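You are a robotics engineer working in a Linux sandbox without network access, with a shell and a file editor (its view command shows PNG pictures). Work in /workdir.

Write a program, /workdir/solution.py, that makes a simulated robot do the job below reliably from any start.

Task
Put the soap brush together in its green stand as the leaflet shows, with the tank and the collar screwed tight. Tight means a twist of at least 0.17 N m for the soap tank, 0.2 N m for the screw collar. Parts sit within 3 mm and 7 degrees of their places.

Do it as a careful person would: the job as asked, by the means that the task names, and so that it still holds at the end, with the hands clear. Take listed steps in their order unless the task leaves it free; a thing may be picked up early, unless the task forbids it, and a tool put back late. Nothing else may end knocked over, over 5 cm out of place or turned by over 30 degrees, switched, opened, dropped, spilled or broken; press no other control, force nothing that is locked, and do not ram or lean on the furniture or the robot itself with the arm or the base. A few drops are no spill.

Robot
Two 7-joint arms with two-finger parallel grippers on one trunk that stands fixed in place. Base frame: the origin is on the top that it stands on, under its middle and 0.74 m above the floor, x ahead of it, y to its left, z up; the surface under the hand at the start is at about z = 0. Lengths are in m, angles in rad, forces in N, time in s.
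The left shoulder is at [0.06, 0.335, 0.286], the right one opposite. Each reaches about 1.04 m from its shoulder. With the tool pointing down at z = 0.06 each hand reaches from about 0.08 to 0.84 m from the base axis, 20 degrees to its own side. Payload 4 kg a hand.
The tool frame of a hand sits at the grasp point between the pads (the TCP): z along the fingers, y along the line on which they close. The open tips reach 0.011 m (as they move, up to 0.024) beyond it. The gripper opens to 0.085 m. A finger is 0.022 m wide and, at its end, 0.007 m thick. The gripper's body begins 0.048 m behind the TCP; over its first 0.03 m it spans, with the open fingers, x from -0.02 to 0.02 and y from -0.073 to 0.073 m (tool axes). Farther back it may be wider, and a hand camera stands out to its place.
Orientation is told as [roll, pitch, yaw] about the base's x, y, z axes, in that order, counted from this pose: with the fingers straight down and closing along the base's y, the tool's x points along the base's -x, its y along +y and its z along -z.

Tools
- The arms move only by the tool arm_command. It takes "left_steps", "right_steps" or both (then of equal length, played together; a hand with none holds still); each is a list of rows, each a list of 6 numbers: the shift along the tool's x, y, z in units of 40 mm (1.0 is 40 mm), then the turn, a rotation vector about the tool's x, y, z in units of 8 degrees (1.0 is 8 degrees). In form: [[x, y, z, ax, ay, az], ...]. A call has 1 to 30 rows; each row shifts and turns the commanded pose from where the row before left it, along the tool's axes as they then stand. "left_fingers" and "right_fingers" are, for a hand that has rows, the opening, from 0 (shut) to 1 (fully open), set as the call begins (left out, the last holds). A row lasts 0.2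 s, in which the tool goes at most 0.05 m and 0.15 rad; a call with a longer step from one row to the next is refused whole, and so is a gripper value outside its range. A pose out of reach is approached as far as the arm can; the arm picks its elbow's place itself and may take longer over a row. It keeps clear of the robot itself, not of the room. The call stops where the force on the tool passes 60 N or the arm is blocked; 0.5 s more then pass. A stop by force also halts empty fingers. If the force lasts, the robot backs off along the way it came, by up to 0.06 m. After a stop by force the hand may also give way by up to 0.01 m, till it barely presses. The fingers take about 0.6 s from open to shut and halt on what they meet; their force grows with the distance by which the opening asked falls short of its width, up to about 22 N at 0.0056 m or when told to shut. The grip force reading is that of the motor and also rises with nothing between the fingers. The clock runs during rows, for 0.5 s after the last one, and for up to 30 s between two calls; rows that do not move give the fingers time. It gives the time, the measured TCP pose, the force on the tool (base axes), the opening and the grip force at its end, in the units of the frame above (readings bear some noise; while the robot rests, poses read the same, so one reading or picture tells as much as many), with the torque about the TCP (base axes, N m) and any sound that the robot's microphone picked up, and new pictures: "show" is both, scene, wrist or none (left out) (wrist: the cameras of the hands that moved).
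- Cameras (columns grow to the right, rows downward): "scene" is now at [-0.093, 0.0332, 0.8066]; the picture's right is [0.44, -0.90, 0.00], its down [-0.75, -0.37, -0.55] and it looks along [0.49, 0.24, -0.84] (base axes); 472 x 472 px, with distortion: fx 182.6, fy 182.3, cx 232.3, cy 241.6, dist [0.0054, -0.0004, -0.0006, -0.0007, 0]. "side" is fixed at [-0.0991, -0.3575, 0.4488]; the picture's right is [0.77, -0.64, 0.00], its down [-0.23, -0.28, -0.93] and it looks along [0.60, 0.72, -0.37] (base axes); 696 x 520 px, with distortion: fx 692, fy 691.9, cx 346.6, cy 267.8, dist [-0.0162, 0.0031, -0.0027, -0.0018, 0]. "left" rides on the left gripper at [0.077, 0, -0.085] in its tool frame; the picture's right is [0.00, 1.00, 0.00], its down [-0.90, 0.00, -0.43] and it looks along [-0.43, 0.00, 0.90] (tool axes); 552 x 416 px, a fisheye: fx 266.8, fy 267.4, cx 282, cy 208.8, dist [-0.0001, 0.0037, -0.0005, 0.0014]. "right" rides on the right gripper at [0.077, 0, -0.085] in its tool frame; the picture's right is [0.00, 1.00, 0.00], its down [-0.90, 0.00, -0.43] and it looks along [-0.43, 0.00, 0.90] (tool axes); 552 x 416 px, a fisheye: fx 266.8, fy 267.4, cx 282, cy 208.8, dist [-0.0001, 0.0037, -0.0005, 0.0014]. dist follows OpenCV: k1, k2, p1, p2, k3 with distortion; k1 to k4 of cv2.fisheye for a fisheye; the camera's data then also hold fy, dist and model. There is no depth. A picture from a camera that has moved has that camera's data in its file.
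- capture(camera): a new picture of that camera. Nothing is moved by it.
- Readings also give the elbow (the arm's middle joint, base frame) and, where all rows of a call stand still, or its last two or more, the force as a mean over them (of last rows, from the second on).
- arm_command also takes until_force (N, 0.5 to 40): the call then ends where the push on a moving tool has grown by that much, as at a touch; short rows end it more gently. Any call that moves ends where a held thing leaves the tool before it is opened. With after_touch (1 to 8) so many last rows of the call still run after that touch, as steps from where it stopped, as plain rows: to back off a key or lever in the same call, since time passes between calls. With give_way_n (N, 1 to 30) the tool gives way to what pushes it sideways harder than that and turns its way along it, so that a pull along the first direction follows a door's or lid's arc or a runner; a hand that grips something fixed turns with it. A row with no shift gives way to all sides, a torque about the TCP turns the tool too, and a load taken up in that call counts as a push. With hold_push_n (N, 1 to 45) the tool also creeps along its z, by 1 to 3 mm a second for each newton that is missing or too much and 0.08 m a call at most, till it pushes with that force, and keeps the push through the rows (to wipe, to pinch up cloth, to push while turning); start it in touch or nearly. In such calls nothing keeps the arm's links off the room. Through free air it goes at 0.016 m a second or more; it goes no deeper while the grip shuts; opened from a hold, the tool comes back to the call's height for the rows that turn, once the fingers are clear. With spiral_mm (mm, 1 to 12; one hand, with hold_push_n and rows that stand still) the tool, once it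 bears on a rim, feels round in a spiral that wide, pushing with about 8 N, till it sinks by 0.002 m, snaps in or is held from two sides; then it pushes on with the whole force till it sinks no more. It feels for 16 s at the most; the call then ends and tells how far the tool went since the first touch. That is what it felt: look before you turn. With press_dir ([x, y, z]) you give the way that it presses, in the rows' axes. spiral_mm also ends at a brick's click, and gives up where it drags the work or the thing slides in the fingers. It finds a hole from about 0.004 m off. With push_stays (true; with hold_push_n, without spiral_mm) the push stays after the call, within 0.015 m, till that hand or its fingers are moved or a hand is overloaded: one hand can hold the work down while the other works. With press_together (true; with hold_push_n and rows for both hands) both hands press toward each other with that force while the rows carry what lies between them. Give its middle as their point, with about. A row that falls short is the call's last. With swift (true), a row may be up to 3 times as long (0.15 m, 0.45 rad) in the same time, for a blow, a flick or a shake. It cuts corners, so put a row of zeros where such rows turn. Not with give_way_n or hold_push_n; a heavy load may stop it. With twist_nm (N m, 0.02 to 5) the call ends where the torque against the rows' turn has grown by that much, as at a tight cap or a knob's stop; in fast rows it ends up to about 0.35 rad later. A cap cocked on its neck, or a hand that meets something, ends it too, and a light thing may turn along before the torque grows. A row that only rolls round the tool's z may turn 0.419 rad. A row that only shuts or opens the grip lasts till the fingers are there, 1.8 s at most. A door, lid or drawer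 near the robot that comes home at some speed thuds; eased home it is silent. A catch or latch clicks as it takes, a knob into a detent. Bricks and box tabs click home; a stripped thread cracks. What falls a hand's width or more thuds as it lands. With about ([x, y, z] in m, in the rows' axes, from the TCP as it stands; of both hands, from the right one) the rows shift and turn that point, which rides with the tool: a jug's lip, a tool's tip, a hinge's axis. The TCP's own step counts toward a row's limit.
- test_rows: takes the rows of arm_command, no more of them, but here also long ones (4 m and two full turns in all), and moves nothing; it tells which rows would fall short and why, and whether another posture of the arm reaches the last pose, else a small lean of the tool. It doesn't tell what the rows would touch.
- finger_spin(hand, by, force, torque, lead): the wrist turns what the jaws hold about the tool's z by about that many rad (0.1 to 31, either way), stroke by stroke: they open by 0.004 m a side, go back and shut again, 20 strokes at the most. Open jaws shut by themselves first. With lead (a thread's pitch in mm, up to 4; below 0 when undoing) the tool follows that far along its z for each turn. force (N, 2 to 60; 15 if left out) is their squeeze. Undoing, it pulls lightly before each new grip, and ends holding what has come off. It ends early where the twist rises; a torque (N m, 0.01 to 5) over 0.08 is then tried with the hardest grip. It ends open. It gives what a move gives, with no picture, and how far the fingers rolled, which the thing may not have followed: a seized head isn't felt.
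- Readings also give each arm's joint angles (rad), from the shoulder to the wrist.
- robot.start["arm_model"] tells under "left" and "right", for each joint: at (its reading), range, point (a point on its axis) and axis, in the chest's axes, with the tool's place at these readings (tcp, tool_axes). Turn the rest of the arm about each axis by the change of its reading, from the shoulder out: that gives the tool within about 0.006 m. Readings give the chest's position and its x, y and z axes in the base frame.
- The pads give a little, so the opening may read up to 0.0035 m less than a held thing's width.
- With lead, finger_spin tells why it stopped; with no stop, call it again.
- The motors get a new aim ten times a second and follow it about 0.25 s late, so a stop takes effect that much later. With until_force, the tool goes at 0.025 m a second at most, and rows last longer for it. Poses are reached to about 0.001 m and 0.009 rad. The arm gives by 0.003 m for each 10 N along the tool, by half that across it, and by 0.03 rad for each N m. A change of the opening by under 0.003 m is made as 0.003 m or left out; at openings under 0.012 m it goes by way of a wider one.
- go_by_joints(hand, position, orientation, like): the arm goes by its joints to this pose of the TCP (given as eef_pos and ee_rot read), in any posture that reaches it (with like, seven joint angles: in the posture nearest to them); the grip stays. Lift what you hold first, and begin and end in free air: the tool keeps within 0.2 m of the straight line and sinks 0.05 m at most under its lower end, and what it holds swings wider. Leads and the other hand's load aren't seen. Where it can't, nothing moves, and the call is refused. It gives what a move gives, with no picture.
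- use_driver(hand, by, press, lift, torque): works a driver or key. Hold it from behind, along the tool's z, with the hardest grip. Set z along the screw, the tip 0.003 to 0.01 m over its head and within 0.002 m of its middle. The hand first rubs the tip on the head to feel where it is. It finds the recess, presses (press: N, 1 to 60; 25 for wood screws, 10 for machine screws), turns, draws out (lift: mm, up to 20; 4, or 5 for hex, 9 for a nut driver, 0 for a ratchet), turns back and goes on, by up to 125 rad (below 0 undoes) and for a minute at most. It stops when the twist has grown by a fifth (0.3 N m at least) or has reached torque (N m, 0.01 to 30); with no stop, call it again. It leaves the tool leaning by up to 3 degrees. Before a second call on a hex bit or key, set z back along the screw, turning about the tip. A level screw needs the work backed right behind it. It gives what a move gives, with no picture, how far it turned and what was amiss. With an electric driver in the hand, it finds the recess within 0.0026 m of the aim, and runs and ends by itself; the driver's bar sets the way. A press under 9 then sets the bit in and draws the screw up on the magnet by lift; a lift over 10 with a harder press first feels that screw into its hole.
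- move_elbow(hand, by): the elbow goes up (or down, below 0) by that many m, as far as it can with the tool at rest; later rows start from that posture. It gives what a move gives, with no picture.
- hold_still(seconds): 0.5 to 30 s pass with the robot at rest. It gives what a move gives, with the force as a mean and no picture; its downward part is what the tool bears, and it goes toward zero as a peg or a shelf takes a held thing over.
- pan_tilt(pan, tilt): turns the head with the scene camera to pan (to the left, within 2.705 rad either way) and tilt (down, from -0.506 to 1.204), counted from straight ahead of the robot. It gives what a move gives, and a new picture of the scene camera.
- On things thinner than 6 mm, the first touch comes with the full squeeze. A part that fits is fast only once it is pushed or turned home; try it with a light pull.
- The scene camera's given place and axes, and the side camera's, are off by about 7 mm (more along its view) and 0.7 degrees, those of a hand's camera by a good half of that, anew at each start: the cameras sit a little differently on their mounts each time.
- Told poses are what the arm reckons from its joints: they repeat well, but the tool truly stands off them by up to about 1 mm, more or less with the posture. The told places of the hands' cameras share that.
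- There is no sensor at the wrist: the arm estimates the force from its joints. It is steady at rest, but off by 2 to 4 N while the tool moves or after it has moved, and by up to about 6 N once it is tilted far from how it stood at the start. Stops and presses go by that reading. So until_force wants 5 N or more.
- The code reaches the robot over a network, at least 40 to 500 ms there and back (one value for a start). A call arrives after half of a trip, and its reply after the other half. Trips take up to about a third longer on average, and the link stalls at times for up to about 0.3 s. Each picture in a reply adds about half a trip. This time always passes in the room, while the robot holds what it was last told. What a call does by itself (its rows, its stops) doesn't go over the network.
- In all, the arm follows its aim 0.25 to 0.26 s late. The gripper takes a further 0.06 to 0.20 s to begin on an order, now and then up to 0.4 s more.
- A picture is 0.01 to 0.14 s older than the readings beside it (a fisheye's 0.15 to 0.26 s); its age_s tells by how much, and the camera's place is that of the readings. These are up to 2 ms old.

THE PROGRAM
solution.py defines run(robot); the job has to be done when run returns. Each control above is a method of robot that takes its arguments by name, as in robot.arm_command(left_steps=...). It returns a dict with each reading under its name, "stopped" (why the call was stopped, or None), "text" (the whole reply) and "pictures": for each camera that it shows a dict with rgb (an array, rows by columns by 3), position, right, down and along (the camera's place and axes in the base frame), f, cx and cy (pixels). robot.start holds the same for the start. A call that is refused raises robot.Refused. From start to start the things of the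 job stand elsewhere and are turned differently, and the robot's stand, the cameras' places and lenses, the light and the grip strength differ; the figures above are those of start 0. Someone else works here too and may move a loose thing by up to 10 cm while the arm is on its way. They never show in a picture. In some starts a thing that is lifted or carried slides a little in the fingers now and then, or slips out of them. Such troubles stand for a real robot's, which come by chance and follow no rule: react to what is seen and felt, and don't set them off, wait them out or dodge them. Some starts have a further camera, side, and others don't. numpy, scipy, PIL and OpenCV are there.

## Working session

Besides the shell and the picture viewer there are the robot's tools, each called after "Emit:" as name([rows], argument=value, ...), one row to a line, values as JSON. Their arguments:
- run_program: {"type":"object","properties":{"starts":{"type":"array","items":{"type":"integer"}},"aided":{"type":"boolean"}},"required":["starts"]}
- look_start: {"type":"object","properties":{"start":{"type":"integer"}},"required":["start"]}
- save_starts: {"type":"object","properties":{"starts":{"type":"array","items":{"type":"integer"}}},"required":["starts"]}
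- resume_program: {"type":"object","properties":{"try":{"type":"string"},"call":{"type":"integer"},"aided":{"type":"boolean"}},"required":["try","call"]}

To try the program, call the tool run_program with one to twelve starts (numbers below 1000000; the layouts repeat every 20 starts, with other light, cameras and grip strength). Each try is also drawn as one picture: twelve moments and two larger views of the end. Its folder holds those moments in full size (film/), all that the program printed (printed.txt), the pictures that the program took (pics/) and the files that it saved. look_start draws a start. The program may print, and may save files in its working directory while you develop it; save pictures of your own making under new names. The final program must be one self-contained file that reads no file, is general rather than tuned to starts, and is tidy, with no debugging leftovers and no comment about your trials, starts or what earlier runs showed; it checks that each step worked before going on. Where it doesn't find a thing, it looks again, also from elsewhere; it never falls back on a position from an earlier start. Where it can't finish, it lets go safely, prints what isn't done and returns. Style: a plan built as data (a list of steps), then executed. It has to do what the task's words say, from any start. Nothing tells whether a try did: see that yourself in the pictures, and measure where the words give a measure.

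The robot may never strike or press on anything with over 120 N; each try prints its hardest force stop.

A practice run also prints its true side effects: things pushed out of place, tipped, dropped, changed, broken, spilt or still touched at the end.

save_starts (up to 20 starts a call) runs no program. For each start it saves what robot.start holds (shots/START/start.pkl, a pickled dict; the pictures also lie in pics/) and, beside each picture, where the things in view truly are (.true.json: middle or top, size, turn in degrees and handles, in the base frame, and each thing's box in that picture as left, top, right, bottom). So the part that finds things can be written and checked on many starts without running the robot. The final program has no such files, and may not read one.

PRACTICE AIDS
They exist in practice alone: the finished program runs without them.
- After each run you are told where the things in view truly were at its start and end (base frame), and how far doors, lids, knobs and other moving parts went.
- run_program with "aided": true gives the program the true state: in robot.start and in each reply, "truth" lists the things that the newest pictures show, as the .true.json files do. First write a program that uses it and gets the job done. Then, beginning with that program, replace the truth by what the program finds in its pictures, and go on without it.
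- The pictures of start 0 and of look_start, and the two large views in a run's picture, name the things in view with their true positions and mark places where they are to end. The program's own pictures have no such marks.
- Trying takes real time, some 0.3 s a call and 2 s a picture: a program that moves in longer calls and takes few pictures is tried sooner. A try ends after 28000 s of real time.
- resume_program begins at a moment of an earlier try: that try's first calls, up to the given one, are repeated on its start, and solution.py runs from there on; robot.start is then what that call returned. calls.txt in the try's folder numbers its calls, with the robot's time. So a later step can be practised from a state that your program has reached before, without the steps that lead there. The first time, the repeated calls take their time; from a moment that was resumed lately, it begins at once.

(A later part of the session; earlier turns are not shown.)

```bash
cd /workdir && wc -l src/*.py && cat src/g_job.py
```

```text
  182 src/a_geometry.py
  125 src/b_parts.py
  144 src/c_view.py
  152 src/d_edges.py
  162 src/d_find.py
  248 src/e_motion.py
  252 src/f_plans.py
  425 src/g_job.py
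 1690 total


# ---------------------------------------------------------------- the job

LET_GO, FIND = ("let_go", None), ("find", None)
PLAN = [LET_GO, FIND,
        ("fit", HEAD), ("fit", VALVE), ("fit", SPRING), ("fit", PISTON),
        ("fit", TANK), ("screw", TANK),
        ("fit", BUTTON),
        ("fit", COLLAR), ("screw", COLLAR)]
ATTEMPTS = {"let_go": 10, "find": 4, "fit": 15, "screw": 6}

SURVEY = [("left", (0.33, 0.36, 0.32), 1.9), ("left", *PARKED["left"]),
          ("right", (0.25, 0.05, 0.30), 2.9), ("right", (0.33, 0.10, 0.30), 1.57), ("right", (0.55, -0.12, 0.35), 0.0),
          ("right", (0.32, -0.05, 0.30), -0.9), ("right", *PARKED["right"]),
          ("left", (0.55, 0.36, 0.35), 0.0), ("left", (0.55, 0.10, 0.35), 0.0), ("left", (0.33, 0.17, 0.30), -1.57)]
WIGGLES = (1 * MM, 1.5 * MM, 2.5 * MM, 3.5 * MM, 3.5 * MM)
FINE_TURN = 0.08


class Job:
    def __init__(self, robot):
        self.rig = Rig(robot)
        self.things = self.rig.things
        self.done = {LET_GO}
        self.failed = defaultdict(list)     # the grasps and holds that each step has begun with
        self.turned = defaultdict(float)    # how far each part has gone on its thread
        self.handled = set()                # the parts that may have fallen over
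        self.doubted = set()
        self.tilt = 0.0                     # with which the held part was taken
        self.area = None                    # the outline of the parts' first places, which is surely table

    @property
    def stack(self):
        """The stand and what is in it, from the bottom up."""
        return [STAND] + [part for part in PARTS if ("fit", part) in self.done]

    @property
    def landmark(self):
        """The highest broad part of the stack."""
        return [part for part in self.stack if part.broad][-1]

    @property
    def perch(self):
        """Where a part that fell on the stack would rest."""
        return self.things[self.landmark].foot + self.landmark.ledge * MM * UP

    @property
    def missing(self):
        return [part for part in PARTS if part not in self.things]

    # ---- looking

    def find(self, _):
        """Surveys the table till every part is found, from new sides each time."""
        first = STAND not in self.things
        views = self.survey(0.0)
        close_views = [] if first else self.review_stack(views)
        for swing in (None, 0.9, -0.9):
            views += self.survey(swing) if swing else []
            self.sight(views, first)
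            for part in [] if first else self.missing:
                self.seek(part, self.likely_places(views, part) + ([self.perch] if swing else []))
                if part is PARTS[len(self.stack)] and part in self.missing and self.shows_seated(close_views, part):
                    self.count_in(part)
            if first or not self.missing:
                self.rig.room = Room(views, self.things.values())
            if not self.missing:
                self.area = self.area or ConvexHull([thing.foot[:2] for thing in self.things.values()])
                return
        raise Lost(f"the {self.missing[0].name} is nowhere to be seen")

    def survey(self, swing):
        """Pictures from well above the table; with a swing, from other places and sides."""
        arms, views = dict(zip(HANDS, self.rig.arms)), []
        for arm in arms.values():
            arm.set_opening(FULL_OPENING)
            if not self.rig.room and arm.position[2] < 0.3:
                arm.slide(at(arm.position, 0.32))
        if self.rig.room:
            arms["right"].park()
        for hand, position, heading in SURVEY:
            if swing and position != PARKED[hand][0]:
                position, heading = position + 0.05 * np.array([-0.5, swing, 0]), heading + swing
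            with suppress(Trouble) if swing else nullcontext():
                arms[hand].go(position, tool_axes(heading))
                views.append(arms[hand].look())
        return views

    def sight(self, views, first):
        """Places the loose parts, the broad ones first, but for those that may have fallen over."""
        loose = [part for part in PARTS if first or part not in self.stack]
        last_seen = {part: self.things.pop(part) for part in loose if part in self.things}
        for broad in (True, False):
            if first:
                calibrate(views, list(self.things.values()))
            self.things |= search(views, [part for part in loose if (part.radius > 0.012) == broad],
                                  self.things.values(), 0.01 if broad else 0.004, {} if first else last_seen)
        for part in self.handled.intersection(loose):
            self.things.pop(part, None)

    def likely_places(self, views, part):
        """Where the pictures show something like the part, above all where the table was bare before."""
        def promise(blob):
            return blob[0] * (1 if self.rig.room.distance(at(blob[1], 0.004)[None])[0] > 0.004 else 0.4)

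        blobs = sorted(candidates(views, part, self.things.values(), TABLE, True), key=promise, reverse=True)
        return [place for _, place in blobs[:3]]

    def look_round(self, point):
        """Two pictures straight down, from different sides, with the tool at or over a point."""
        arm, poses = choose_lookouts(self.rig, point)
        self.rig.other(arm).park()
        views = []
        for pose in poses:
            arm.go(*pose)
            views.append(arm.look())
        return views

    def seek(self, part, places):
        """Looks at one place after another from close by, till it sees where and how the part rests."""
        self.handled.add(part)
        for place in places:
            self.things[part] = Thing(part, place, UP)
            try:
                views = self.look_round(place + (part.size + 0.055) * UP)
            except Trouble:
                continue
            finally:
                del self.things[part]
            known = [thing for other, thing in self.things.items() if not (place[2] and other in self.stack)]
            if thing := search_near(views, part, known, place):
                self.things[part] = thing
                return

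    def seated(self, part):
        """A part as it should now stand in the stack."""
        lift = 0 if ("screw", part) in self.done else part.thread * MM - sinking(part, self.turned[part])
        return standing(part, self.things[STAND].foot, part.seat * MM + lift)

    def restack(self, xy):
        self.things[STAND] = standing(STAND, xy)
        self.things.update({part: self.seated(part) for part in self.stack})

    def fit_stacked(self, view, part, reach):
        """A part of the stack where the picture shows it, and how well it matches."""
        around = [self.things[other] for other in self.stack if other is not part]
        thing, agreement = fit(view, self.seated(part), reach, around)
        return thing, agreement, overlap(view, thing) if agreement else 0.0

    def locate_stack(self, view, reach=0.006):
        """Sets the stack's place by the highest of its broad parts."""
        thing, agreement, match = self.fit_stacked(view, self.landmark, reach)
        if agreement < 0.4 or match < 0.1:
            raise Lost(f"the {self.landmark.name} is not where it stood")
        self.restack(thing.foot)

    def follow_stack(self, views):
        """Moves the stack to where most pictures show it."""
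        part = self.landmark
        for reach, least in ((0.01, 0.3), (0.12, 0.3), (0.01, 0.12)):       # last, for a stack that something covers
            fits = [self.fit_stacked(view, part, reach) for view in nearest_views(views, self.things[part].middle)]
            feet = [thing.foot for thing, agreement, match in fits if agreement > 0.35 and match > least]
            if len(feet) > 1:
                return self.restack(np.median(feet, axis=0))
        raise Lost("the stand is nowhere to be seen")

    def shows_seated(self, views, part):
        fits = (self.fit_stacked(view, part, 0.004 if part is SPRING else 0.0025) for view in views)
        least = part.least * (1.3 if part.broad else 0.9)
        return any(agreement > 0.45 and agreement * match > least for _, agreement, match in fits)

    def count_in(self, part):
        self.done.add(("fit", part))
        self.restack(self.things[STAND].foot)

    def review_stack(self, views):
        """Finds the stack again, and takes close pictures to learn whether it has lost parts; returns those."""
        self.follow_stack(views)
        close_views = self.look_round(at(self.things[STAND].foot, top_of(self.rig, self.stack) + 0.085))
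        self.locate_stack(close_views[0])
        while not self.stack[-1].broad and not self.shows_seated(close_views, self.stack[-1]):
            self.things.pop(self.stack[-1])
            self.done.remove(("fit", self.stack[-1]))
        return close_views

    def check_loose(self, view, target=None):
        """Sets the target's place by the picture, and sees that the loose parts round it haven't been moved."""
        for part, thing in self.things.items():
            others = [other for other in self.things.values() if other is not thing]
            if part is target:
                self.things[part], agreement = fit(view, thing, 0.006, others)
                if agreement * min(overlap(view, self.things[part]), 0.33) < (0.05 if thing.lies else 0.1):
                    raise Lost(f"the {part.name} is not where it stood")
            elif part not in self.stack and (target, part) not in self.doubted and self.rig.in_sight(view, thing):
                fitted, agreement = fit(view, thing, 0.005)
                if agreement and agreement * overlap(view, fitted) < 0.07:
                    self.doubted.add((target, part))
                    raise Lost(f"the {part.name} is not where it stood")

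    # ---- putting a part in its place

    def stand_up(self, part):
        """Brings a fallen part a step nearer to standing upright."""
        lift = choose_lift(self.rig, self.things[part], self.failed["lift", part])
        self.failed["lift", part].append(lift)
        self.pick(lift.arm, part, lift.tilt, lambda thing: fallen_poses(thing, lift.bearing, lift.tilt))
        self.failed["lift", part].clear()
        self.set_down(lift.arm, lift.end_tilt)

    def fit(self, part):
        for _ in range(4):
            if self.things[part].lean:
                self.stand_up(part)
        if self.things[part].lean:
            raise Trouble(f"the {part.name} does not stay upright")
        grasp = choose_grasp(self.rig, self.things[part], self.stack, self.failed["fit", part])
        self.failed["fit", part].append(grasp)
        arm = grasp.arm
        self.pick(arm, part, grasp.tilt, lambda thing: pick_poses(thing, grasp.pick_heading, grasp.tilt))
        self.insert(arm, part, grasp)
        self.release(arm, 0.05 + part.height / 2 + max(top_of(self.rig, self.stack) - self.seated(part).foot[2], 0))
        view = arm.look()
        if not part.broad:
            self.locate_stack(view)
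        if not self.shows_seated([view], part):
            raise Lost(f"the {part.name} is not seen in its place")
        self.count_in(part)
        self.locate_stack(view)

    def pick(self, arm, part, tilt, poses_for):
        """Takes a loose part after two looks, and lifts it."""
        self.rig.other(arm).park()
        self.handled.add(part)
        position, axes, opening = poses_for(self.things[part])[0]
        arm.set_opening(opening)
        arm.go(position, axes)
        self.check_loose(arm.look(), part)
        arm.slide(*poses_for(self.things[part])[1])
        self.check_loose(arm.look(), part)
        _, (over, axes, _), (position, _, opening) = poses_for(self.things[part])
        if np.linalg.norm(over - arm.aim[0]) > 1.5 * MM:
            arm.slide(over)
        if arm.slide(position, axes, opening, until_force=8) and arm.position[2] > position[2] + 2 * MM:
            self.rig.felt.append(arm.fingertips())
            raise Lost(f"the fingers met something on their way to the {part.name}")
        self.rig.felt.clear()
        thing = self.things.pop(part)
        arm.load, self.tilt = Thing(part, axes.T @ (thing.foot - position), axes.T @ thing.axis), tilt
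        arm.close_on(part)
        arm.rise(0.075)

    def check_load(self, arm, view):
        """Sees that the held part still sits in the fingers as it was taken."""
        part = arm.load.part
        if not arm.grips(part):
            raise Lost(f"the {part.name} has slipped out of the fingers")
        if misfit(view, Thing(part, view.tcp + view.tool @ arm.load.foot, view.tool @ arm.load.axis)) > 1.09:
            raise Trouble(f"the {part.name} has slid in the fingers")

    def insert(self, arm, part, grasp):
        """Brings the held part over the stack and feels it down into its seat."""
        def poses():
            return place_poses(part, self.things[STAND].foot, top_of(self.rig, self.stack),
                               grasp.place_heading, grasp.tilt)

        arm.go(*poses()[0][:2])
        view = arm.look()
        self.check_load(arm, view)
        self.locate_stack(view)
        _, (over, axes, _), (seat, _, _) = poses()
        arm.slide(over, axes)
        for radius in (*WIGGLES, None):
            arm.slide(seat - 0.003 * UP, step=0.0025, until_force=6)
            height = arm.position[2]
            if not arm.grips(part):
                raise Lost(f"the {part.name} has slipped out of the fingers")
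            if height < seat[2] + min(part.guide / 2, 4.5) * MM:
                return
            if radius:
                arm.wiggle(radius, 0.0025)
                if height - arm.position[2] < 0.0015:
                    arm.rise(0.004)
        if not part.thread or height > seat[2] + 2 * part.guide * MM:       # a thread may have caught: don't pull on it
            raise Trouble(f"the {part.name} does not go down into its seat")

    def release(self, arm, lift):
        arm.load = None
        arm.set_opening(arm.width + 0.016)
        arm.rise(lift)

    def set_down(self, arm, tilt):
        """Sets the held part on a free spot of the table, and sees how it has come to rest."""
        part, (position, axes) = arm.load.part, choose_spot(arm, tilt, self.area)
        place, top = at(position + axes @ arm.load.middle, 0), axes @ arm.load.axis
        arm.go(position + 0.06 * UP, axes)
        arm.slide(position + 0.02 * UP, until_force=8)
        for _ in range(3):
            if arm.position[2] > position[2] + 1 * MM:
                arm.slide(position - 0.004 * UP, step=0.0025, until_force=6)
        self.release(arm, part.size + 0.03)
        self.seek(part, [place])
        if part not in self.things:
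            raise Lost(f"the {part.name} is not where it was set down")
        thing = self.things[part]
        if thing.lies and thing.axis @ top < -0.5:      # a ring on its rim looks much the same from either side
            self.things[part] = resting(part, at(thing.middle, 0), thing.lean, thing.heading + math.pi)

    # ---- screwing a part tight

    def screw(self, part):
        hold = choose_hold(self.rig, part, self.stack, self.failed["screw", part])
        self.failed["screw", part].append(hold)
        holder, turner = hold.holder, self.rig.other(hold.holder)
        turner.park()
        self.take_hold(holder, hold)
        turner.set_opening(wide(part))
        turner.travel(hold.turner_posture)
        self.locate_stack(turner.look())
        position, axes = turner_pose(part, self.things[STAND].foot, hold.turner_heading, self.turned[part])
        turner.slide(position + 0.04 * UP, axes)
        if turner.slide(position, axes, narrow(part), until_force=8) and turner.position[2] > position[2] + 2 * MM:
            raise Lost(f"the fingers met something on their way to the {part.name}")
        self.tighten(part, hold)
        turner.slide(turner.aim[0] + 0.08 * UP, opening=narrow(part))
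        turner.park()
        above, _, back, _ = holder_poses(self.things[STAND].foot, top_of(self.rig, self.stack), hold.heading)
        holder.slide(*back)
        holder.slide(*above)
        self.locate_stack(holder.look())
        self.done.add(("screw", part))

    def take_hold(self, holder, hold):
        """Grips the bristle head from the side, so that it can't turn."""
        holder.set_opening(FULL_OPENING)
        holder.travel(hold.holder_posture)
        view = holder.look()
        self.locate_stack(view)
        self.check_loose(view)
        above, _, back, round_ = holder_poses(self.things[STAND].foot, top_of(self.rig, self.stack), hold.heading)
        holder.slide(*above[:2])
        for position, axes, _ in (back, round_):
            if holder.slide(position, axes, until_force=8) and np.linalg.norm(holder.position - position) > 2 * MM:
                raise Lost("the fingers met something on their way to the bristle head")
        holder.close_on(HEAD)

    def twist(self, holder):
        """The clockwise torque about the brush's axis that the resting hand feels."""
        arm = holder.position - self.things[STAND].foot
        return -(holder.reading("torque") + np.cross(arm, holder.reading("wrist_force")))[2]

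    def tighten(self, part, hold):
        """Turns in strokes, and toward the thread's end in small steps, till either hand feels the twist."""
        holder, turner, heading = hold.holder, self.rig.other(hold.holder), hold.turner_heading
        xy, length = self.things[STAND].foot, part.thread * MM / PITCH * 2 * math.pi
        slack, stiff = [], []       # the twists read with the fingers open; where the last steps that went hard began
        while self.turned[part] < 1.75 * length:
            turner.slide(*turner_pose(part, xy, heading, self.turned[part]), narrow(part))
            slack.append(self.twist(holder))
            before, rolled = self.turned[part], 0.0
            while rolled < hold.stroke - FINE_TURN:
                step = np.clip(length - 0.9 - self.turned[part], FINE_TURN, hold.stroke - rolled)
                position, axes = turner_pose(part, xy, heading - rolled - step, before + rolled + step)
                stopped = turner.slide(position - 0.5 * MM * UP, axes, None if rolled else part.grip, twist_nm=0.6)
                if not (turner.grips(part) and holder.grips(HEAD)):
                    raise Lost(f"the {part.name} is no longer between the fingers")
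                rolled = max(rolled + 0.02, wrap(heading - math.atan2(turner.axes[1, 0], turner.axes[0, 0])))
                self.turned[part], to_go = before + rolled, length - before - rolled
                spare = np.interp(-to_go, (0.5, 2), (0.18, 0.08))       # weak fingers slip sooner
                hard = stopped or self.feels(holder, np.mean(slack[-5:]) + part.tight + spare)
                stiff = [*stiff, before] if hard else []
                if len(stiff) > 2 and to_go > 0.8 * math.pi:
                    self.turned[part] = stiff[0]
                    raise Trouble(f"the {part.name} binds before it is down")
                if len(stiff) > 2 or hard and to_go < 0:
                    return
        raise Trouble(f"the {part.name} turns without getting tight")

    def feels(self, holder, twist):
        """Whether the holding hand feels this twist, and still does in the mean of more readings."""
        readings = [self.twist(holder)]
        while np.mean(readings) > twist and len(readings) < 3:
            self.rig.readings = self.rig.robot.hold_still(seconds=0.5)
            readings.append(self.twist(holder))
        return np.mean(readings) > twist

    # ---- after a setback

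    def let_go(self, _=None):
        """Frees the hands, the higher one first, and takes them well above the table."""
        for arm in sorted(self.rig.arms, key=lambda arm: -arm.position[2]):
            if arm.load:
                arm.command([STILL] * 4)
            if arm.empty:
                arm.load = None
            if arm.position[2] < 0.17:
                opening = None if arm.load else min(FULL_OPENING, arm.width + 0.014)
                arm.command([STILL], opening)
                with suppress(Trouble):
                    arm.slide(at(arm.position, 0.17), until_force=20)
            if arm.load:
                self.set_down(arm, self.tilt)
            with suppress(Trouble):
                arm.park()
        if self.missing:
            self.done.discard(FIND)


def run(robot):
    job, setbacks = Job(robot), Counter()
    while step := next((step for step in PLAN if step not in job.done), None):
        verb, part = step
        if setbacks[step] == ATTEMPTS[verb]:
            break
        try:
            getattr(job, verb)(part)
            job.done.add(step)
        except (Trouble, robot.Refused) as trouble:
            print(f"Setback: {trouble}.")
            setbacks[step] += 1
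            job.done -= {LET_GO, FIND} if isinstance(trouble, Lost) else {LET_GO}
    with suppress(Trouble, robot.Refused):
        job.let_go()
    undone = [f"{verb} the {part.name}" for verb, part in PLAN if part and (verb, part) not in job.done]
    print(f"Not done: {', '.join(undone)}." if undone else "The brush is put together and screwed tight.")
```

```bash
cd /workdir && cat src/f_plans.py && cat src/e_motion.py
```

```text
# ---------------------------------------------------------------- choosing grasps

TILTS = (0.0, 0.2, -0.2, 0.35, -0.35)
AMPLE = 0.015           # a gap that needs no bettering
LOOK_BACK = 0.04        # with a part in hand the camera looks from this far aside
HOLDER_TILT, HOLDER_TIPS, HOLDER_REACH = 1.187, 0.0245, 0.009
TURNER_TIPS = 0.068     # lower fingertips would meet those of the holding hand
FLATTEST = 1.24         # the most tilt with which a hand can set a part on the table
STROKES = ((0.55, 1.1), (0.6, 0.55), (-0.05, 0.55))     # where a stroke begins, from the holder's heading, and its length


def wide(part):
    """An opening between whose fingers the camera sees the part."""
    return min(FULL_OPENING, part.width * MM + 0.026)


def narrow(part):
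    """An opening that just passes over the part."""
    return part.width * MM + 0.014


def grip_pose(part, foot, heading, tilt):
    """Where the tool holds a standing part."""
    axes = tool_axes(heading, tilt)
    height = max(part.tips * MM, 0.002 + 0.011 * abs(math.sin(tilt)))
    return foot + height * UP - tip_reach(part.width * MM) * axes[:, 2], axes


def pick_poses(thing, heading, tilt):
    """(position, axes, opening) well over a part, just over it and round it."""
    part = thing.part
    position, axes = grip_pose(part, thing.foot, heading, tilt)
    over = position + (part.height - part.tips * MM) * UP
    return [(over + 0.06 * UP, axes, wide(part)), (over + 0.012 * UP, axes, wide(part)), (position, axes, narrow(part))]


def fallen_poses(thing, bearing, tilt):
    """Like poses for a part that has fallen over; `bearing` counts from the way its top points."""
    part, axes = thing.part, tool_axes(thing.heading + bearing, tilt)
    waist, span = thing.foot + part.waist * MM * thing.axis, 2 * part.radius
    if abs(axes[:, 1] @ thing.axis) > 0.7:      # by its ends, the pads flush with one side
        waist, span = thing.middle + max(0.011 - part.radius, 0) * level(thing.heading + bearing), part.height
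    depth = min(0.006, (waist[2] - 0.0015 - 0.011 * abs(math.sin(tilt))) / math.cos(tilt))
    position = waist + (depth - tip_reach(part.width * MM)) * axes[:, 2]
    over = position + (2 * thing.middle[2] - waist[2] + 0.008) * UP
    opening = min(FULL_OPENING, span + 0.026)
    return [(over + 0.06 * UP, axes, opening), (over + 0.012 * UP, axes, opening), (position, axes, span + 0.014)]


def rest_pose(load, xy, axes):
    """Where the tool is when its load, or a fingertip, comes down on a spot of the table."""
    thing = Thing(load.part, axes @ load.foot, axes @ load.axis)
    fingertips = tip_reach(load.part.width * MM) * axes[2, 2] - 0.011 * abs(axes[2, 0])
    return at(xy[:2] - thing.middle[:2], -min(thing.bottom, fingertips))


def place_poses(part, xy, top, heading, tilt):
    """(position, axes, opening) with a held part beside the stack, over it and on it."""
    position, axes = grip_pose(part, at(xy, 0), heading, tilt)
    return [(position + (top + 0.03) * UP - LOOK_BACK * level(heading), axes, narrow(part)),
            (position + (top + 0.012) * UP, axes, narrow(part)),
            (position + (part.seat + part.thread) * MM * UP, axes, narrow(part))]


def holder_poses(xy, top, heading):
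    """The poses on the way to holding the seated bristle head from the side, just over the stand's rim."""
    axes = tool_axes(heading, HOLDER_TILT)
    corner = at(xy, HOLDER_TIPS) + HOLDER_REACH * level(heading)
    position = corner + 0.011 * axes[:, 0] - tip_reach(HEAD.width * MM) * axes[:, 2]
    back = position - 0.02 * level(heading)
    return [(place, axes, FULL_OPENING) for place in (back + (top + 0.01) * UP, back + 0.04 * UP, back, position)]


def sinking(part, turned):
    return min(part.thread * MM, turned / (2 * math.pi) * PITCH)


def turner_pose(part, xy, heading, turned=0.0):
    """Where the tool holds a part that has been turned so far on its thread."""
    tips = max(TURNER_TIPS, (part.seat + part.thread + part.tips) * MM - sinking(part, turned))
    return at(xy, tips + tip_reach(part.width * MM)), tool_axes(heading)


def follow(arm, poses, ignore, first=None):
    """Like postures for a run of poses, and the least gap that they leave; no postures if one is out of reach."""
    postures = arm.kinematics.postures(*poses[0][:2])[:1] if first is None else [first]
    for position, axes, _ in poses[1:] if postures else ():
        postures.append(arm.kinematics.refine(position, axes, postures[-1]))
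        if postures[-1] is None or arm.kinematics.margin(postures[-1]) < 0.05:
            return [], 0.0
    gaps = [arm.rig.clearance(arm.spheres(posture, pose[2])[UPPER:], ignore) for posture, pose in zip(postures, poses)]
    return postures, min(gaps, default=0.0)


def ways(arm, poses_for, ignore):
    """(merit, heading, first posture) for each heading at which the arm can take a run of poses."""
    found = []
    for heading in HEADINGS:
        postures, gap = follow(arm, poses_for(heading), ignore)
        if postures:
            margin = min(map(arm.kinematics.margin, postures))
            found.append((min(gap, AMPLE) + 0.05 * min(gap, 0.04) + 0.002 * min(margin, 0.5), heading, postures[0]))
    return found


def best_of(options, failed, complaint):
    """The option of most merit, unlike those that have failed, among those that leave room enough."""
    options = [option for option in options if option.merit > -0.02]
    if not options:
        raise Trouble(complaint)
    return max(options, key=lambda option: option.merit - 0.004 * sum(map(option.resembles, failed)))


@dataclass
class Grasp:
    """How a part is taken and how it is put in its place."""

    merit: float
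    arm: Arm
    tilt: float
    pick_heading: float
    place_heading: float

    def resembles(self, other):
        return self.arm is other.arm and abs(wrap(self.pick_heading - other.pick_heading)) < 0.5


def choose_grasp(rig, thing, stack, failed):
    """The roomiest and quickest way to bring a thing to the stack, unlike the ways that have failed."""
    part, xy, top = thing.part, rig.things[STAND].foot, top_of(rig, stack)
    grasps = []
    for tilt in TILTS:
        for arm in rig.arms:
            picks = ways(arm, lambda heading: pick_poses(thing, heading, tilt), [part])
            places = picks and ways(arm, lambda heading: place_poses(part, xy, top, heading, tilt), [*stack, part])
            for (pick_merit, pick_heading, a), (place_merit, place_heading, b) in product(picks, places):
                effort = abs(a[6] - arm.joints[6]) + 2 * abs(a[6] - b[6]) + 4 * arm.parked + 40 * abs(tilt)
                merit = min(pick_merit, place_merit) - 0.0005 * effort
                grasps.append(Grasp(merit, arm, tilt, pick_heading, place_heading))
        if any(grasp.merit > AMPLE - 0.005 for grasp in grasps):
            break
    return best_of(grasps, failed, f"no hand has room to take the {part.name}")


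@dataclass
class Lift:
    """How a fallen part is taken, and the tilt with which it is then set down."""

    merit: float
    arm: Arm
    bearing: float
    tilt: float
    end_tilt: float

    def resembles(self, other):
        return (self.arm, self.bearing) == (other.arm, other.bearing)


def choose_lift(rig, thing, failed):
    """The roomiest way to turn a fallen part toward upright, or else to move it to where there is more room."""
    lifts = []
    for arm, bearing, tilt in product(rig.arms, HEADINGS[::6 if thing.lies else 1], (-0.5, *TILTS)):
        postures, gap = follow(arm, fallen_poses(thing, bearing, tilt), [thing.part])
        wanted = tilt + (thing.lean if thing.lies else math.pi / 2)
        turns = wanted < FLATTEST + 0.35 and not (thing.lies and bearing)
        if postures:
            merit = min(gap, 0.008) - (0.005 * abs(wanted - FLATTEST) if turns else 0.007 + 0.005 * abs(tilt))
            merit += 0.002 * min(0.5, *map(arm.kinematics.margin, postures)) - 0.0005 * arm.parked
            lifts.append(Lift(merit, arm, bearing, tilt, min(wanted, FLATTEST) if turns else tilt))
    return best_of(lifts, failed, f"no hand has room to take the fallen {thing.part.name}")


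def choose_spot(arm, tilt, area):
    """The pose in which to set the held part down with this tilt: near by, well within the area, with room all round."""
    rig, size, poses = arm.rig, arm.load.part.size, []
    for spot in TABLE[::15, ::15].reshape(-1, 3):
        def poses_for(heading):
            axes = tool_axes(heading, tilt)
            return [(rest_pose(arm.load, spot, axes) + rise * UP, axes, size + 0.016) for rise in (0.06, 0)]

        depth = -(area.equations @ [*spot[:2], 1]).max()
        room = depth > 0 and min(rig.clearance(np.array([[*at(spot, 0.01), size / 2]])), 0.05)
        for merit, heading, posture in ways(arm, poses_for, []) if room > 0.015 else ():
            effort = abs(posture - arm.joints)[:6].sum() + 0.2 * abs(posture[6] - arm.joints[6]) + 3 * (posture[5] < 0.6)
            if merit > 0.002:
                poses.append((merit + 0.4 * room + 0.1 * min(depth, 0.05) - 0.003 * effort, poses_for(heading)[1][:2]))
    if not poses:
        raise Trouble("there is no free spot on the table")
    return max(poses, key=lambda pose: pose[0])[1]


@dataclass
class Hold:
    """How one hand holds the brush while the other screws a part on, and the postures in which they begin."""

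    merit: float
    holder: Arm
    heading: float
    holder_posture: np.ndarray
    turner_heading: float
    turner_posture: np.ndarray
    stroke: float

    def resembles(self, other):
        return self.holder is other.holder and abs(wrap(self.heading - other.heading)) < 0.3


def choose_hold(rig, part, stack, failed):
    """The roomiest way for both hands to screw a part on, unlike the ways that have failed."""
    xy, top = rig.things[STAND].foot, top_of(rig, stack)
    holds = []
    for holder, heading in product(rig.arms, np.arange(36) * math.pi / 18):
        turner = rig.other(holder)
        for lead, stroke in STROKES:
            poses = [(*turner_pose(part, xy, heading + lead - stroke * share), narrow(part)) for share in (0, 0.5, 1)]
            turning, turner_gap = follow(turner, [(poses[0][0] + 0.08 * UP, *poses[0][1:]), *poses], stack)
            if turning:
                break
        poses = holder_poses(xy, top, heading)
        for first in holder.kinematics.swings(*poses[0][:2]) if turning else ():
            holding, holder_gap = follow(holder, poses, stack, first)
            if holding:
                between = min(arms_gap(holder.spheres(holding[-1]), turner.spheres(q)) for q in turning)
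                merit = min(turner_gap, holder_gap, between - 0.01, 0.03) + 0.01 * stroke
                merit += 0.03 * min(0.2, *map(holder.kinematics.margin, holding))
                merit -= 0.005 * abs(first[2]) + 0.004 * abs(first[4])
                holds.append(Hold(merit, holder, heading, first, heading + lead, turning[0], stroke))
    return best_of(holds, failed, "the hands have no room to hold and turn the brush")


def arms_gap(first, second):
    """The least gap between the spheres of two arms, but for that from hand to hand."""
    return min(gap_between(first[:LINKS], second), gap_between(first, second[:LINKS]))


def choose_lookouts(rig, lowest):
    """A hand and two poses, at or over a point, from which it looks straight down from different sides."""
    found = [(merit - 0.1 * rise - 0.0005 * (abs(posture[6] - arm.joints[6]) + 8 * arm.parked), arm, heading, rise)
             for arm, rise in product(rig.arms, (0, 0.04, 0.09)) for merit, heading, posture
             in ways(arm, lambda heading: [(lowest + rise * UP, tool_axes(heading), arm.width)], [])]
    pairs = [(a, b) for a, b in combinations(sorted(found, key=lambda way: -way[0]), 2)
             if a[1] is b[1] and abs(wrap(a[2] - b[2])) > 2]
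    if not pairs:
        raise Trouble("a place is out of reach")
    pair = max(pairs, key=lambda pair: pair[0][0] + pair[1][0])
    return pair[0][1], [(lowest + rise * UP, tool_axes(heading)) for _, _, heading, rise in pair]


def top_of(rig, stack):
    return max(rig.things[part].foot[2] + part.height for part in stack)


# ---------------------------------------------------------------- motion

ROW_SHIFT, ROW_TURN = 0.04, math.radians(8)
STILL = [0.0] * 6
PARKED = {"left": ((0.33, 0.64, 0.34), 1.4), "right": ((0.33, -0.48, 0.34), -1.4)}
FENCE = np.array([(1, 0, 0.693), (0.894, 0.447, 0.787), (0, 1, 0.8), (0, -1, 0.66)])     # a x + b y stays under c
DETOUR = np.array([0.5, 0.3, 0.2, 0.4, 0.5, 0.5, 0.3])     # how far a detour strays, by joint


class Rig:
    """The robot, its latest readings, and what is known of the table."""

    def __init__(self, robot):
        self.robot, self.readings = robot, robot.start
        self.arms = [Arm(self, hand) for hand in HANDS]
        self.room, self.things, self.dice = None, {}, np.random.default_rng(0)
        head = np.array(robot.start["pictures"]["scene"]["position"])
        mast = [(*(head * t), 0.036) for t in np.linspace(0, 1, 21)]
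        posts = [(*at(arm.kinematics.shoulder, z), 0.058) for arm in self.arms for z in np.linspace(0.03, 0.3, 8)]
        self.trunk = np.array(mast + posts)
        self.felt = []          # spheres where the fingers have met something that the pictures don't show

    def other(self, arm):
        return self.arms[1 - self.arms.index(arm)]

    def clearance(self, spheres, ignore=()):
        """The least gap between these spheres and the room, the trunk, a part or what has been felt."""
        centres = spheres[:, :3]
        gaps = [thing.distance(centres) for part, thing in self.things.items() if part not in ignore]
        gaps.append(self.room.distance(centres) if self.room else centres[:, 2] - Room.TALLEST)
        gaps.append((FENCE[:, 2] - centres[:, :2] @ FENCE[:, :2].T).min(axis=1))
        return min((np.min(gaps, axis=0) - spheres[:, 3]).min(), gap_between(spheres, np.vstack([self.trunk, *self.felt])))

    def in_sight(self, view, thing):
        """Whether a thing stands near the camera with nothing between them."""
        line = np.linspace(thing.middle + 0.03 * unit(view.place - thing.middle), view.place, 20)
        spheres = np.column_stack([line, np.full(len(line), thing.part.radius)])
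        return view.worth(thing.middle) > 4 and self.clearance(spheres, [thing.part]) > -0.003


class Arm:
    def __init__(self, rig, hand):
        self.rig, self.hand = rig, hand
        self.kinematics = Kinematics(rig.robot.start, hand)
        self.camera = Camera(rig.robot.start["pictures"][hand], self.position, self.axes)
        self.aim = (self.position, self.axes)
        self.load = None        # the held part as a Thing in the tool frame
        self.refused = []       # the hops, from posture to posture, that the robot would not make

    def reading(self, name):
        return np.array(self.rig.readings[f"{self.hand}_{name}"], float)

    position = property(lambda self: self.reading("eef_pos"))
    axes = property(lambda self: axes_from_angles(self.reading("ee_rot")))
    joints = property(lambda self: self.reading("joint angles"))
    width = property(lambda self: float(self.reading("width")))
    empty = property(lambda self: self.width < 0.003 or self.reading("finger_force") < 1.0)
    parked = property(lambda self: np.linalg.norm(self.position - PARKED[self.hand][0]) < 0.02)

    def spheres(self, posture, opening=None):
        """The arm, the hand and its load at a posture."""
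        tcp, axes, joints, _ = self.kinematics.forward(posture)
        hand = hand_spheres(self.width if opening is None else opening)
        if self.load:
            hand = np.vstack([hand, self.load.spheres()])
        return np.vstack([link_spheres(joints, tcp), placed(hand, tcp, axes)])

    def fingertips(self):
        """Spheres just under the two fingertips."""
        tips = np.array([(0, side * (self.width / 2 + 0.004), tip_reach(self.width), 0.006) for side in (-1, 1)])
        return placed(tips, self.position - 0.006 * UP, self.axes)

    def grips(self, part):
        if self.empty:
            return False
        if self.load and abs(self.load.axis[1]) > 0.7:      # by its ends
            return 0.7 * part.height < self.width < part.height + 0.004
        return (part.width - part.give) * MM < self.width < 2 * part.radius + 0.003

    def look(self):
        picture = self.rig.robot.capture(camera=self.hand)["pictures"][self.hand]
        return View(picture, self.camera, self.position, self.axes, self.width)

    def command(self, rows, opening=None, **stops):
        """Sets the fingers if asked, then plays rows, 30 to a call; returns why they were stopped, or None."""
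        options = dict(stops)
        if opening is not None:
            rows = [STILL, *rows]
            options[f"{self.hand}_fingers"] = float(np.clip(opening / FULL_OPENING, 0, 1))
        for first in range(0, len(rows), 30):
            options[f"{self.hand}_steps"] = np.array(rows[first:first + 30], float).tolist()
            self.rig.readings = self.rig.robot.arm_command(**options)
            if self.rig.readings["stopped"]:
                other = self.rig.other(self)
                other.aim = (other.position, other.axes)
                break
        return self.rig.readings["stopped"]

    def set_opening(self, opening):
        if abs(opening - self.width) > 0.002:
            self.command([STILL], opening)

    def close_on(self, part):
        """Closes the fingers, and gives them more time if the part bounces between them."""
        if self.command([STILL], part.grip) or not self.grips(part):
            self.command([STILL] * 3, part.grip)
        if not self.grips(part):
            self.load = None
            raise Lost(f"the fingers did not close on the {part.name}")

    def slide(self, position, axes=None, opening=None, step=0.04, via=(), **stops):
        """A straight move with a steady turn from the pose last commanded; tells whether one of `stops` ended it."""
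        start, start_axes = self.aim
        axes = start_axes if axes is None else axes
        rows = [row for ends in pairwise([self.aim, *via, (position, axes)]) for row in rows_between(*ends, step)]
        stopped = self.command(rows, opening, **stops)
        self.aim = (position, axes)
        if stopped:
            way = unit(position - start)
            self.aim = (start + way * (way @ (self.position - start)),
                        axes if np.allclose(axes, start_axes, atol=0.03) else self.axes)
        if np.linalg.norm(self.aim[0] - self.position) > 0.008 or stopped and not stops:
            self.aim = (self.position, self.axes)
            raise Trouble(f"the {self.hand} hand fell short of its aim ({stopped or 'out of reach'})")
        return bool(stopped)

    def rise(self, by, **options):
        return self.slide(self.aim[0] + by * UP, **options)

    def wiggle(self, radius, press):
        """Goes once round a small circle, aimed this much lower than the tool stands."""
        position, axes = self.aim
        circle = [radius * level(angle) - press * UP for angle in np.arange(7) * math.pi / 3]
        shifts = np.diff([np.zeros(3), *circle, -press * UP], axis=0)
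        stopped = self.command([np.r_[axes.T @ shift / ROW_SHIFT, 0, 0, 0] for shift in shifts])
        self.aim = (self.position if stopped else position - press * UP, axes)

    def raised(self, posture, height):
        """A like posture with the tool at that height, drawn in or out as far as the reach asks."""
        tcp, axes, _, _ = self.kinematics.forward(posture)
        if tcp[2] >= height:
            return posture
        outward = at(tcp - self.kinematics.shoulder, 0)
        toward_middle = unit(outward) * np.sign(0.45 - np.linalg.norm(outward))
        for give in (0, 0.05, 0.1, 0.15):
            lifted = self.kinematics.refine(at(tcp, height) + give * toward_middle, axes, posture)
            if lifted is not None and self.kinematics.margin(lifted) > 0.03 and abs(lifted - posture).max() < 1.5:
                return lifted
        return posture

    def routes(self, start, goal):
        """Ways to a posture, the simplest first: straight, over ever higher, then by ever wider detours."""
        ends = [(self.raised(start, height), self.raised(goal, height))
                for height in (0.0, 0.13, 0.17, 0.22, 0.28, 0.34, 0.42)]
        for leave, arrive in ends:
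            yield [start, leave, arrive, goal]
        dice, (low, high) = self.rig.dice, self.kinematics.limits.T
        for spread in np.linspace(0.2, 1.0, 4000):
            leave, arrive = (ends[dice.integers(len(ends))][k] for k in (0, 1))
            shares = np.sort(dice.random((dice.integers(1, 3), 1)), axis=0)
            detours = leave + shares * (arrive - leave) + spread * DETOUR * dice.normal(size=(len(shares), 7))
            detours[:, 1] = np.maximum(detours[:, 1] - 0.5 * spread, -0.3)
            yield [start, leave, *np.clip(detours, low + 0.1, high - 0.1), arrive, goal]

    def route(self, goal):
        """Hops of the joints to a posture: the simplest way that keeps clear of everything."""
        other = self.rig.other(self)
        other_arm = other.spheres(other.joints)

        def gap(spheres):
            return min(self.rig.clearance(spheres[UPPER:]), gap_between(spheres, other_arm),
                       gap_between(spheres[LINKS:], spheres[:UPPER]), min(spheres[:, 2] - spheres[:, 3]))

        ends = [(spheres, gap(spheres)) for spheres in map(self.spheres, (self.joints, goal))]

        @cache
        def clear(posture):
            spheres = self.spheres(np.array(posture))
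            wanted = [end_gap - 0.005 + 0.1 * max(np.abs(spheres - end).max() - 0.03, 0) for end, end_gap in ends]
            return gap(spheres) >= min(0.02, *wanted)

        for stops in self.routes(self.joints, goal):
            hops = steps_along(stops, 0.7, 3.2)
            for posture in hops[:-1]:       # a pose with the wrist straight doesn't tell the posture
                posture[5] = math.copysign(max(abs(posture[5]), 0.2), posture[5])
            legs = pairwise([stops[0], *hops])
            if any(np.allclose(leg, refused, atol=0.25) for leg, refused in product(legs, self.refused)):
                continue
            if all(clear(tuple(q)) for step in (4, 0.32, 0.04) for q in steps_along([stops[0], *hops], step, 6 * step)):
                return hops
        raise Trouble(f"the {self.hand} arm has no clear way")

    def hop(self, posture):
        tcp, axes, _, _ = self.kinematics.forward(posture)
        self.rig.readings = self.rig.robot.go_by_joints(
            hand=self.hand, position=tcp.tolist(), orientation=angles_from_axes(axes).tolist(), like=posture.tolist())
        self.aim = (self.position, self.axes) if self.rig.readings["stopped"] else (tcp, axes)
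        if self.rig.readings["stopped"]:
            raise Trouble(f"the {self.hand} arm was {self.rig.readings['stopped']}")

    def travel(self, goal):
        """Goes to a posture by a clear way; with a load, at a gentle pace as long as the hand points down."""
        for _ in range(4):
            stops = [self.joints, *self.route(goal)]
            if self.load and len(stops) > 1 and all(q[5] > 0.5 and abs(q[4]) < 0.8 for q in stops):
                *via, end = (self.kinematics.forward(posture)[:2] for posture in steps_along(stops, 0.15, 0.8))
                self.slide(*end, step=0.022, via=via)
                return
            try:
                for leg in pairwise(stops):
                    self.hop(leg[1])
                return
            except self.rig.robot.Refused:
                self.refused.append(leg)
        raise Trouble(f"the {self.hand} arm is refused every way")

    def go(self, position, axes):
        postures = self.kinematics.postures(np.array(position, float), axes)
        if not postures:
            raise Trouble(f"a place is out of the {self.hand} hand's reach")
        self.travel(postures[0])

    def park(self):
        position, heading = PARKED[self.hand]
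        if not self.parked:
            self.go(position, tool_axes(heading))


def rows_between(start, goal, step):
    """Rows for a straight move with a steady turn from one pose to another."""
    (position, axes), (goal_position, goal_axes) = start, goal
    turn = Rotation.from_matrix(axes.T @ goal_axes).as_rotvec()
    count = max(1, math.ceil(np.linalg.norm(goal_position - position) / step), math.ceil(np.linalg.norm(turn) / 0.14))
    shifts = np.diff(np.linspace(position, goal_position, count + 1).round(4), axis=0)      # the arm aims in 0.1 mm
    return [np.r_[Rotation.from_rotvec(-turn * k / count).apply(shift @ axes) / ROW_SHIFT, turn / count / ROW_TURN]
            for k, shift in enumerate(shifts)]


def steps_along(stops, step, roll_step):
    """Postures after the first stop, by way of the others, with no joint turning by more than a step."""
    steps = []
    for start, goal in zip(stops, stops[1:]):
        change = np.abs(goal - start)
        if change.max() > 0.002:
            steps += list(np.linspace(start, goal, math.ceil(max(change[:6].max() / step, change[6] / roll_step)) + 1)[1:])
    return steps
```

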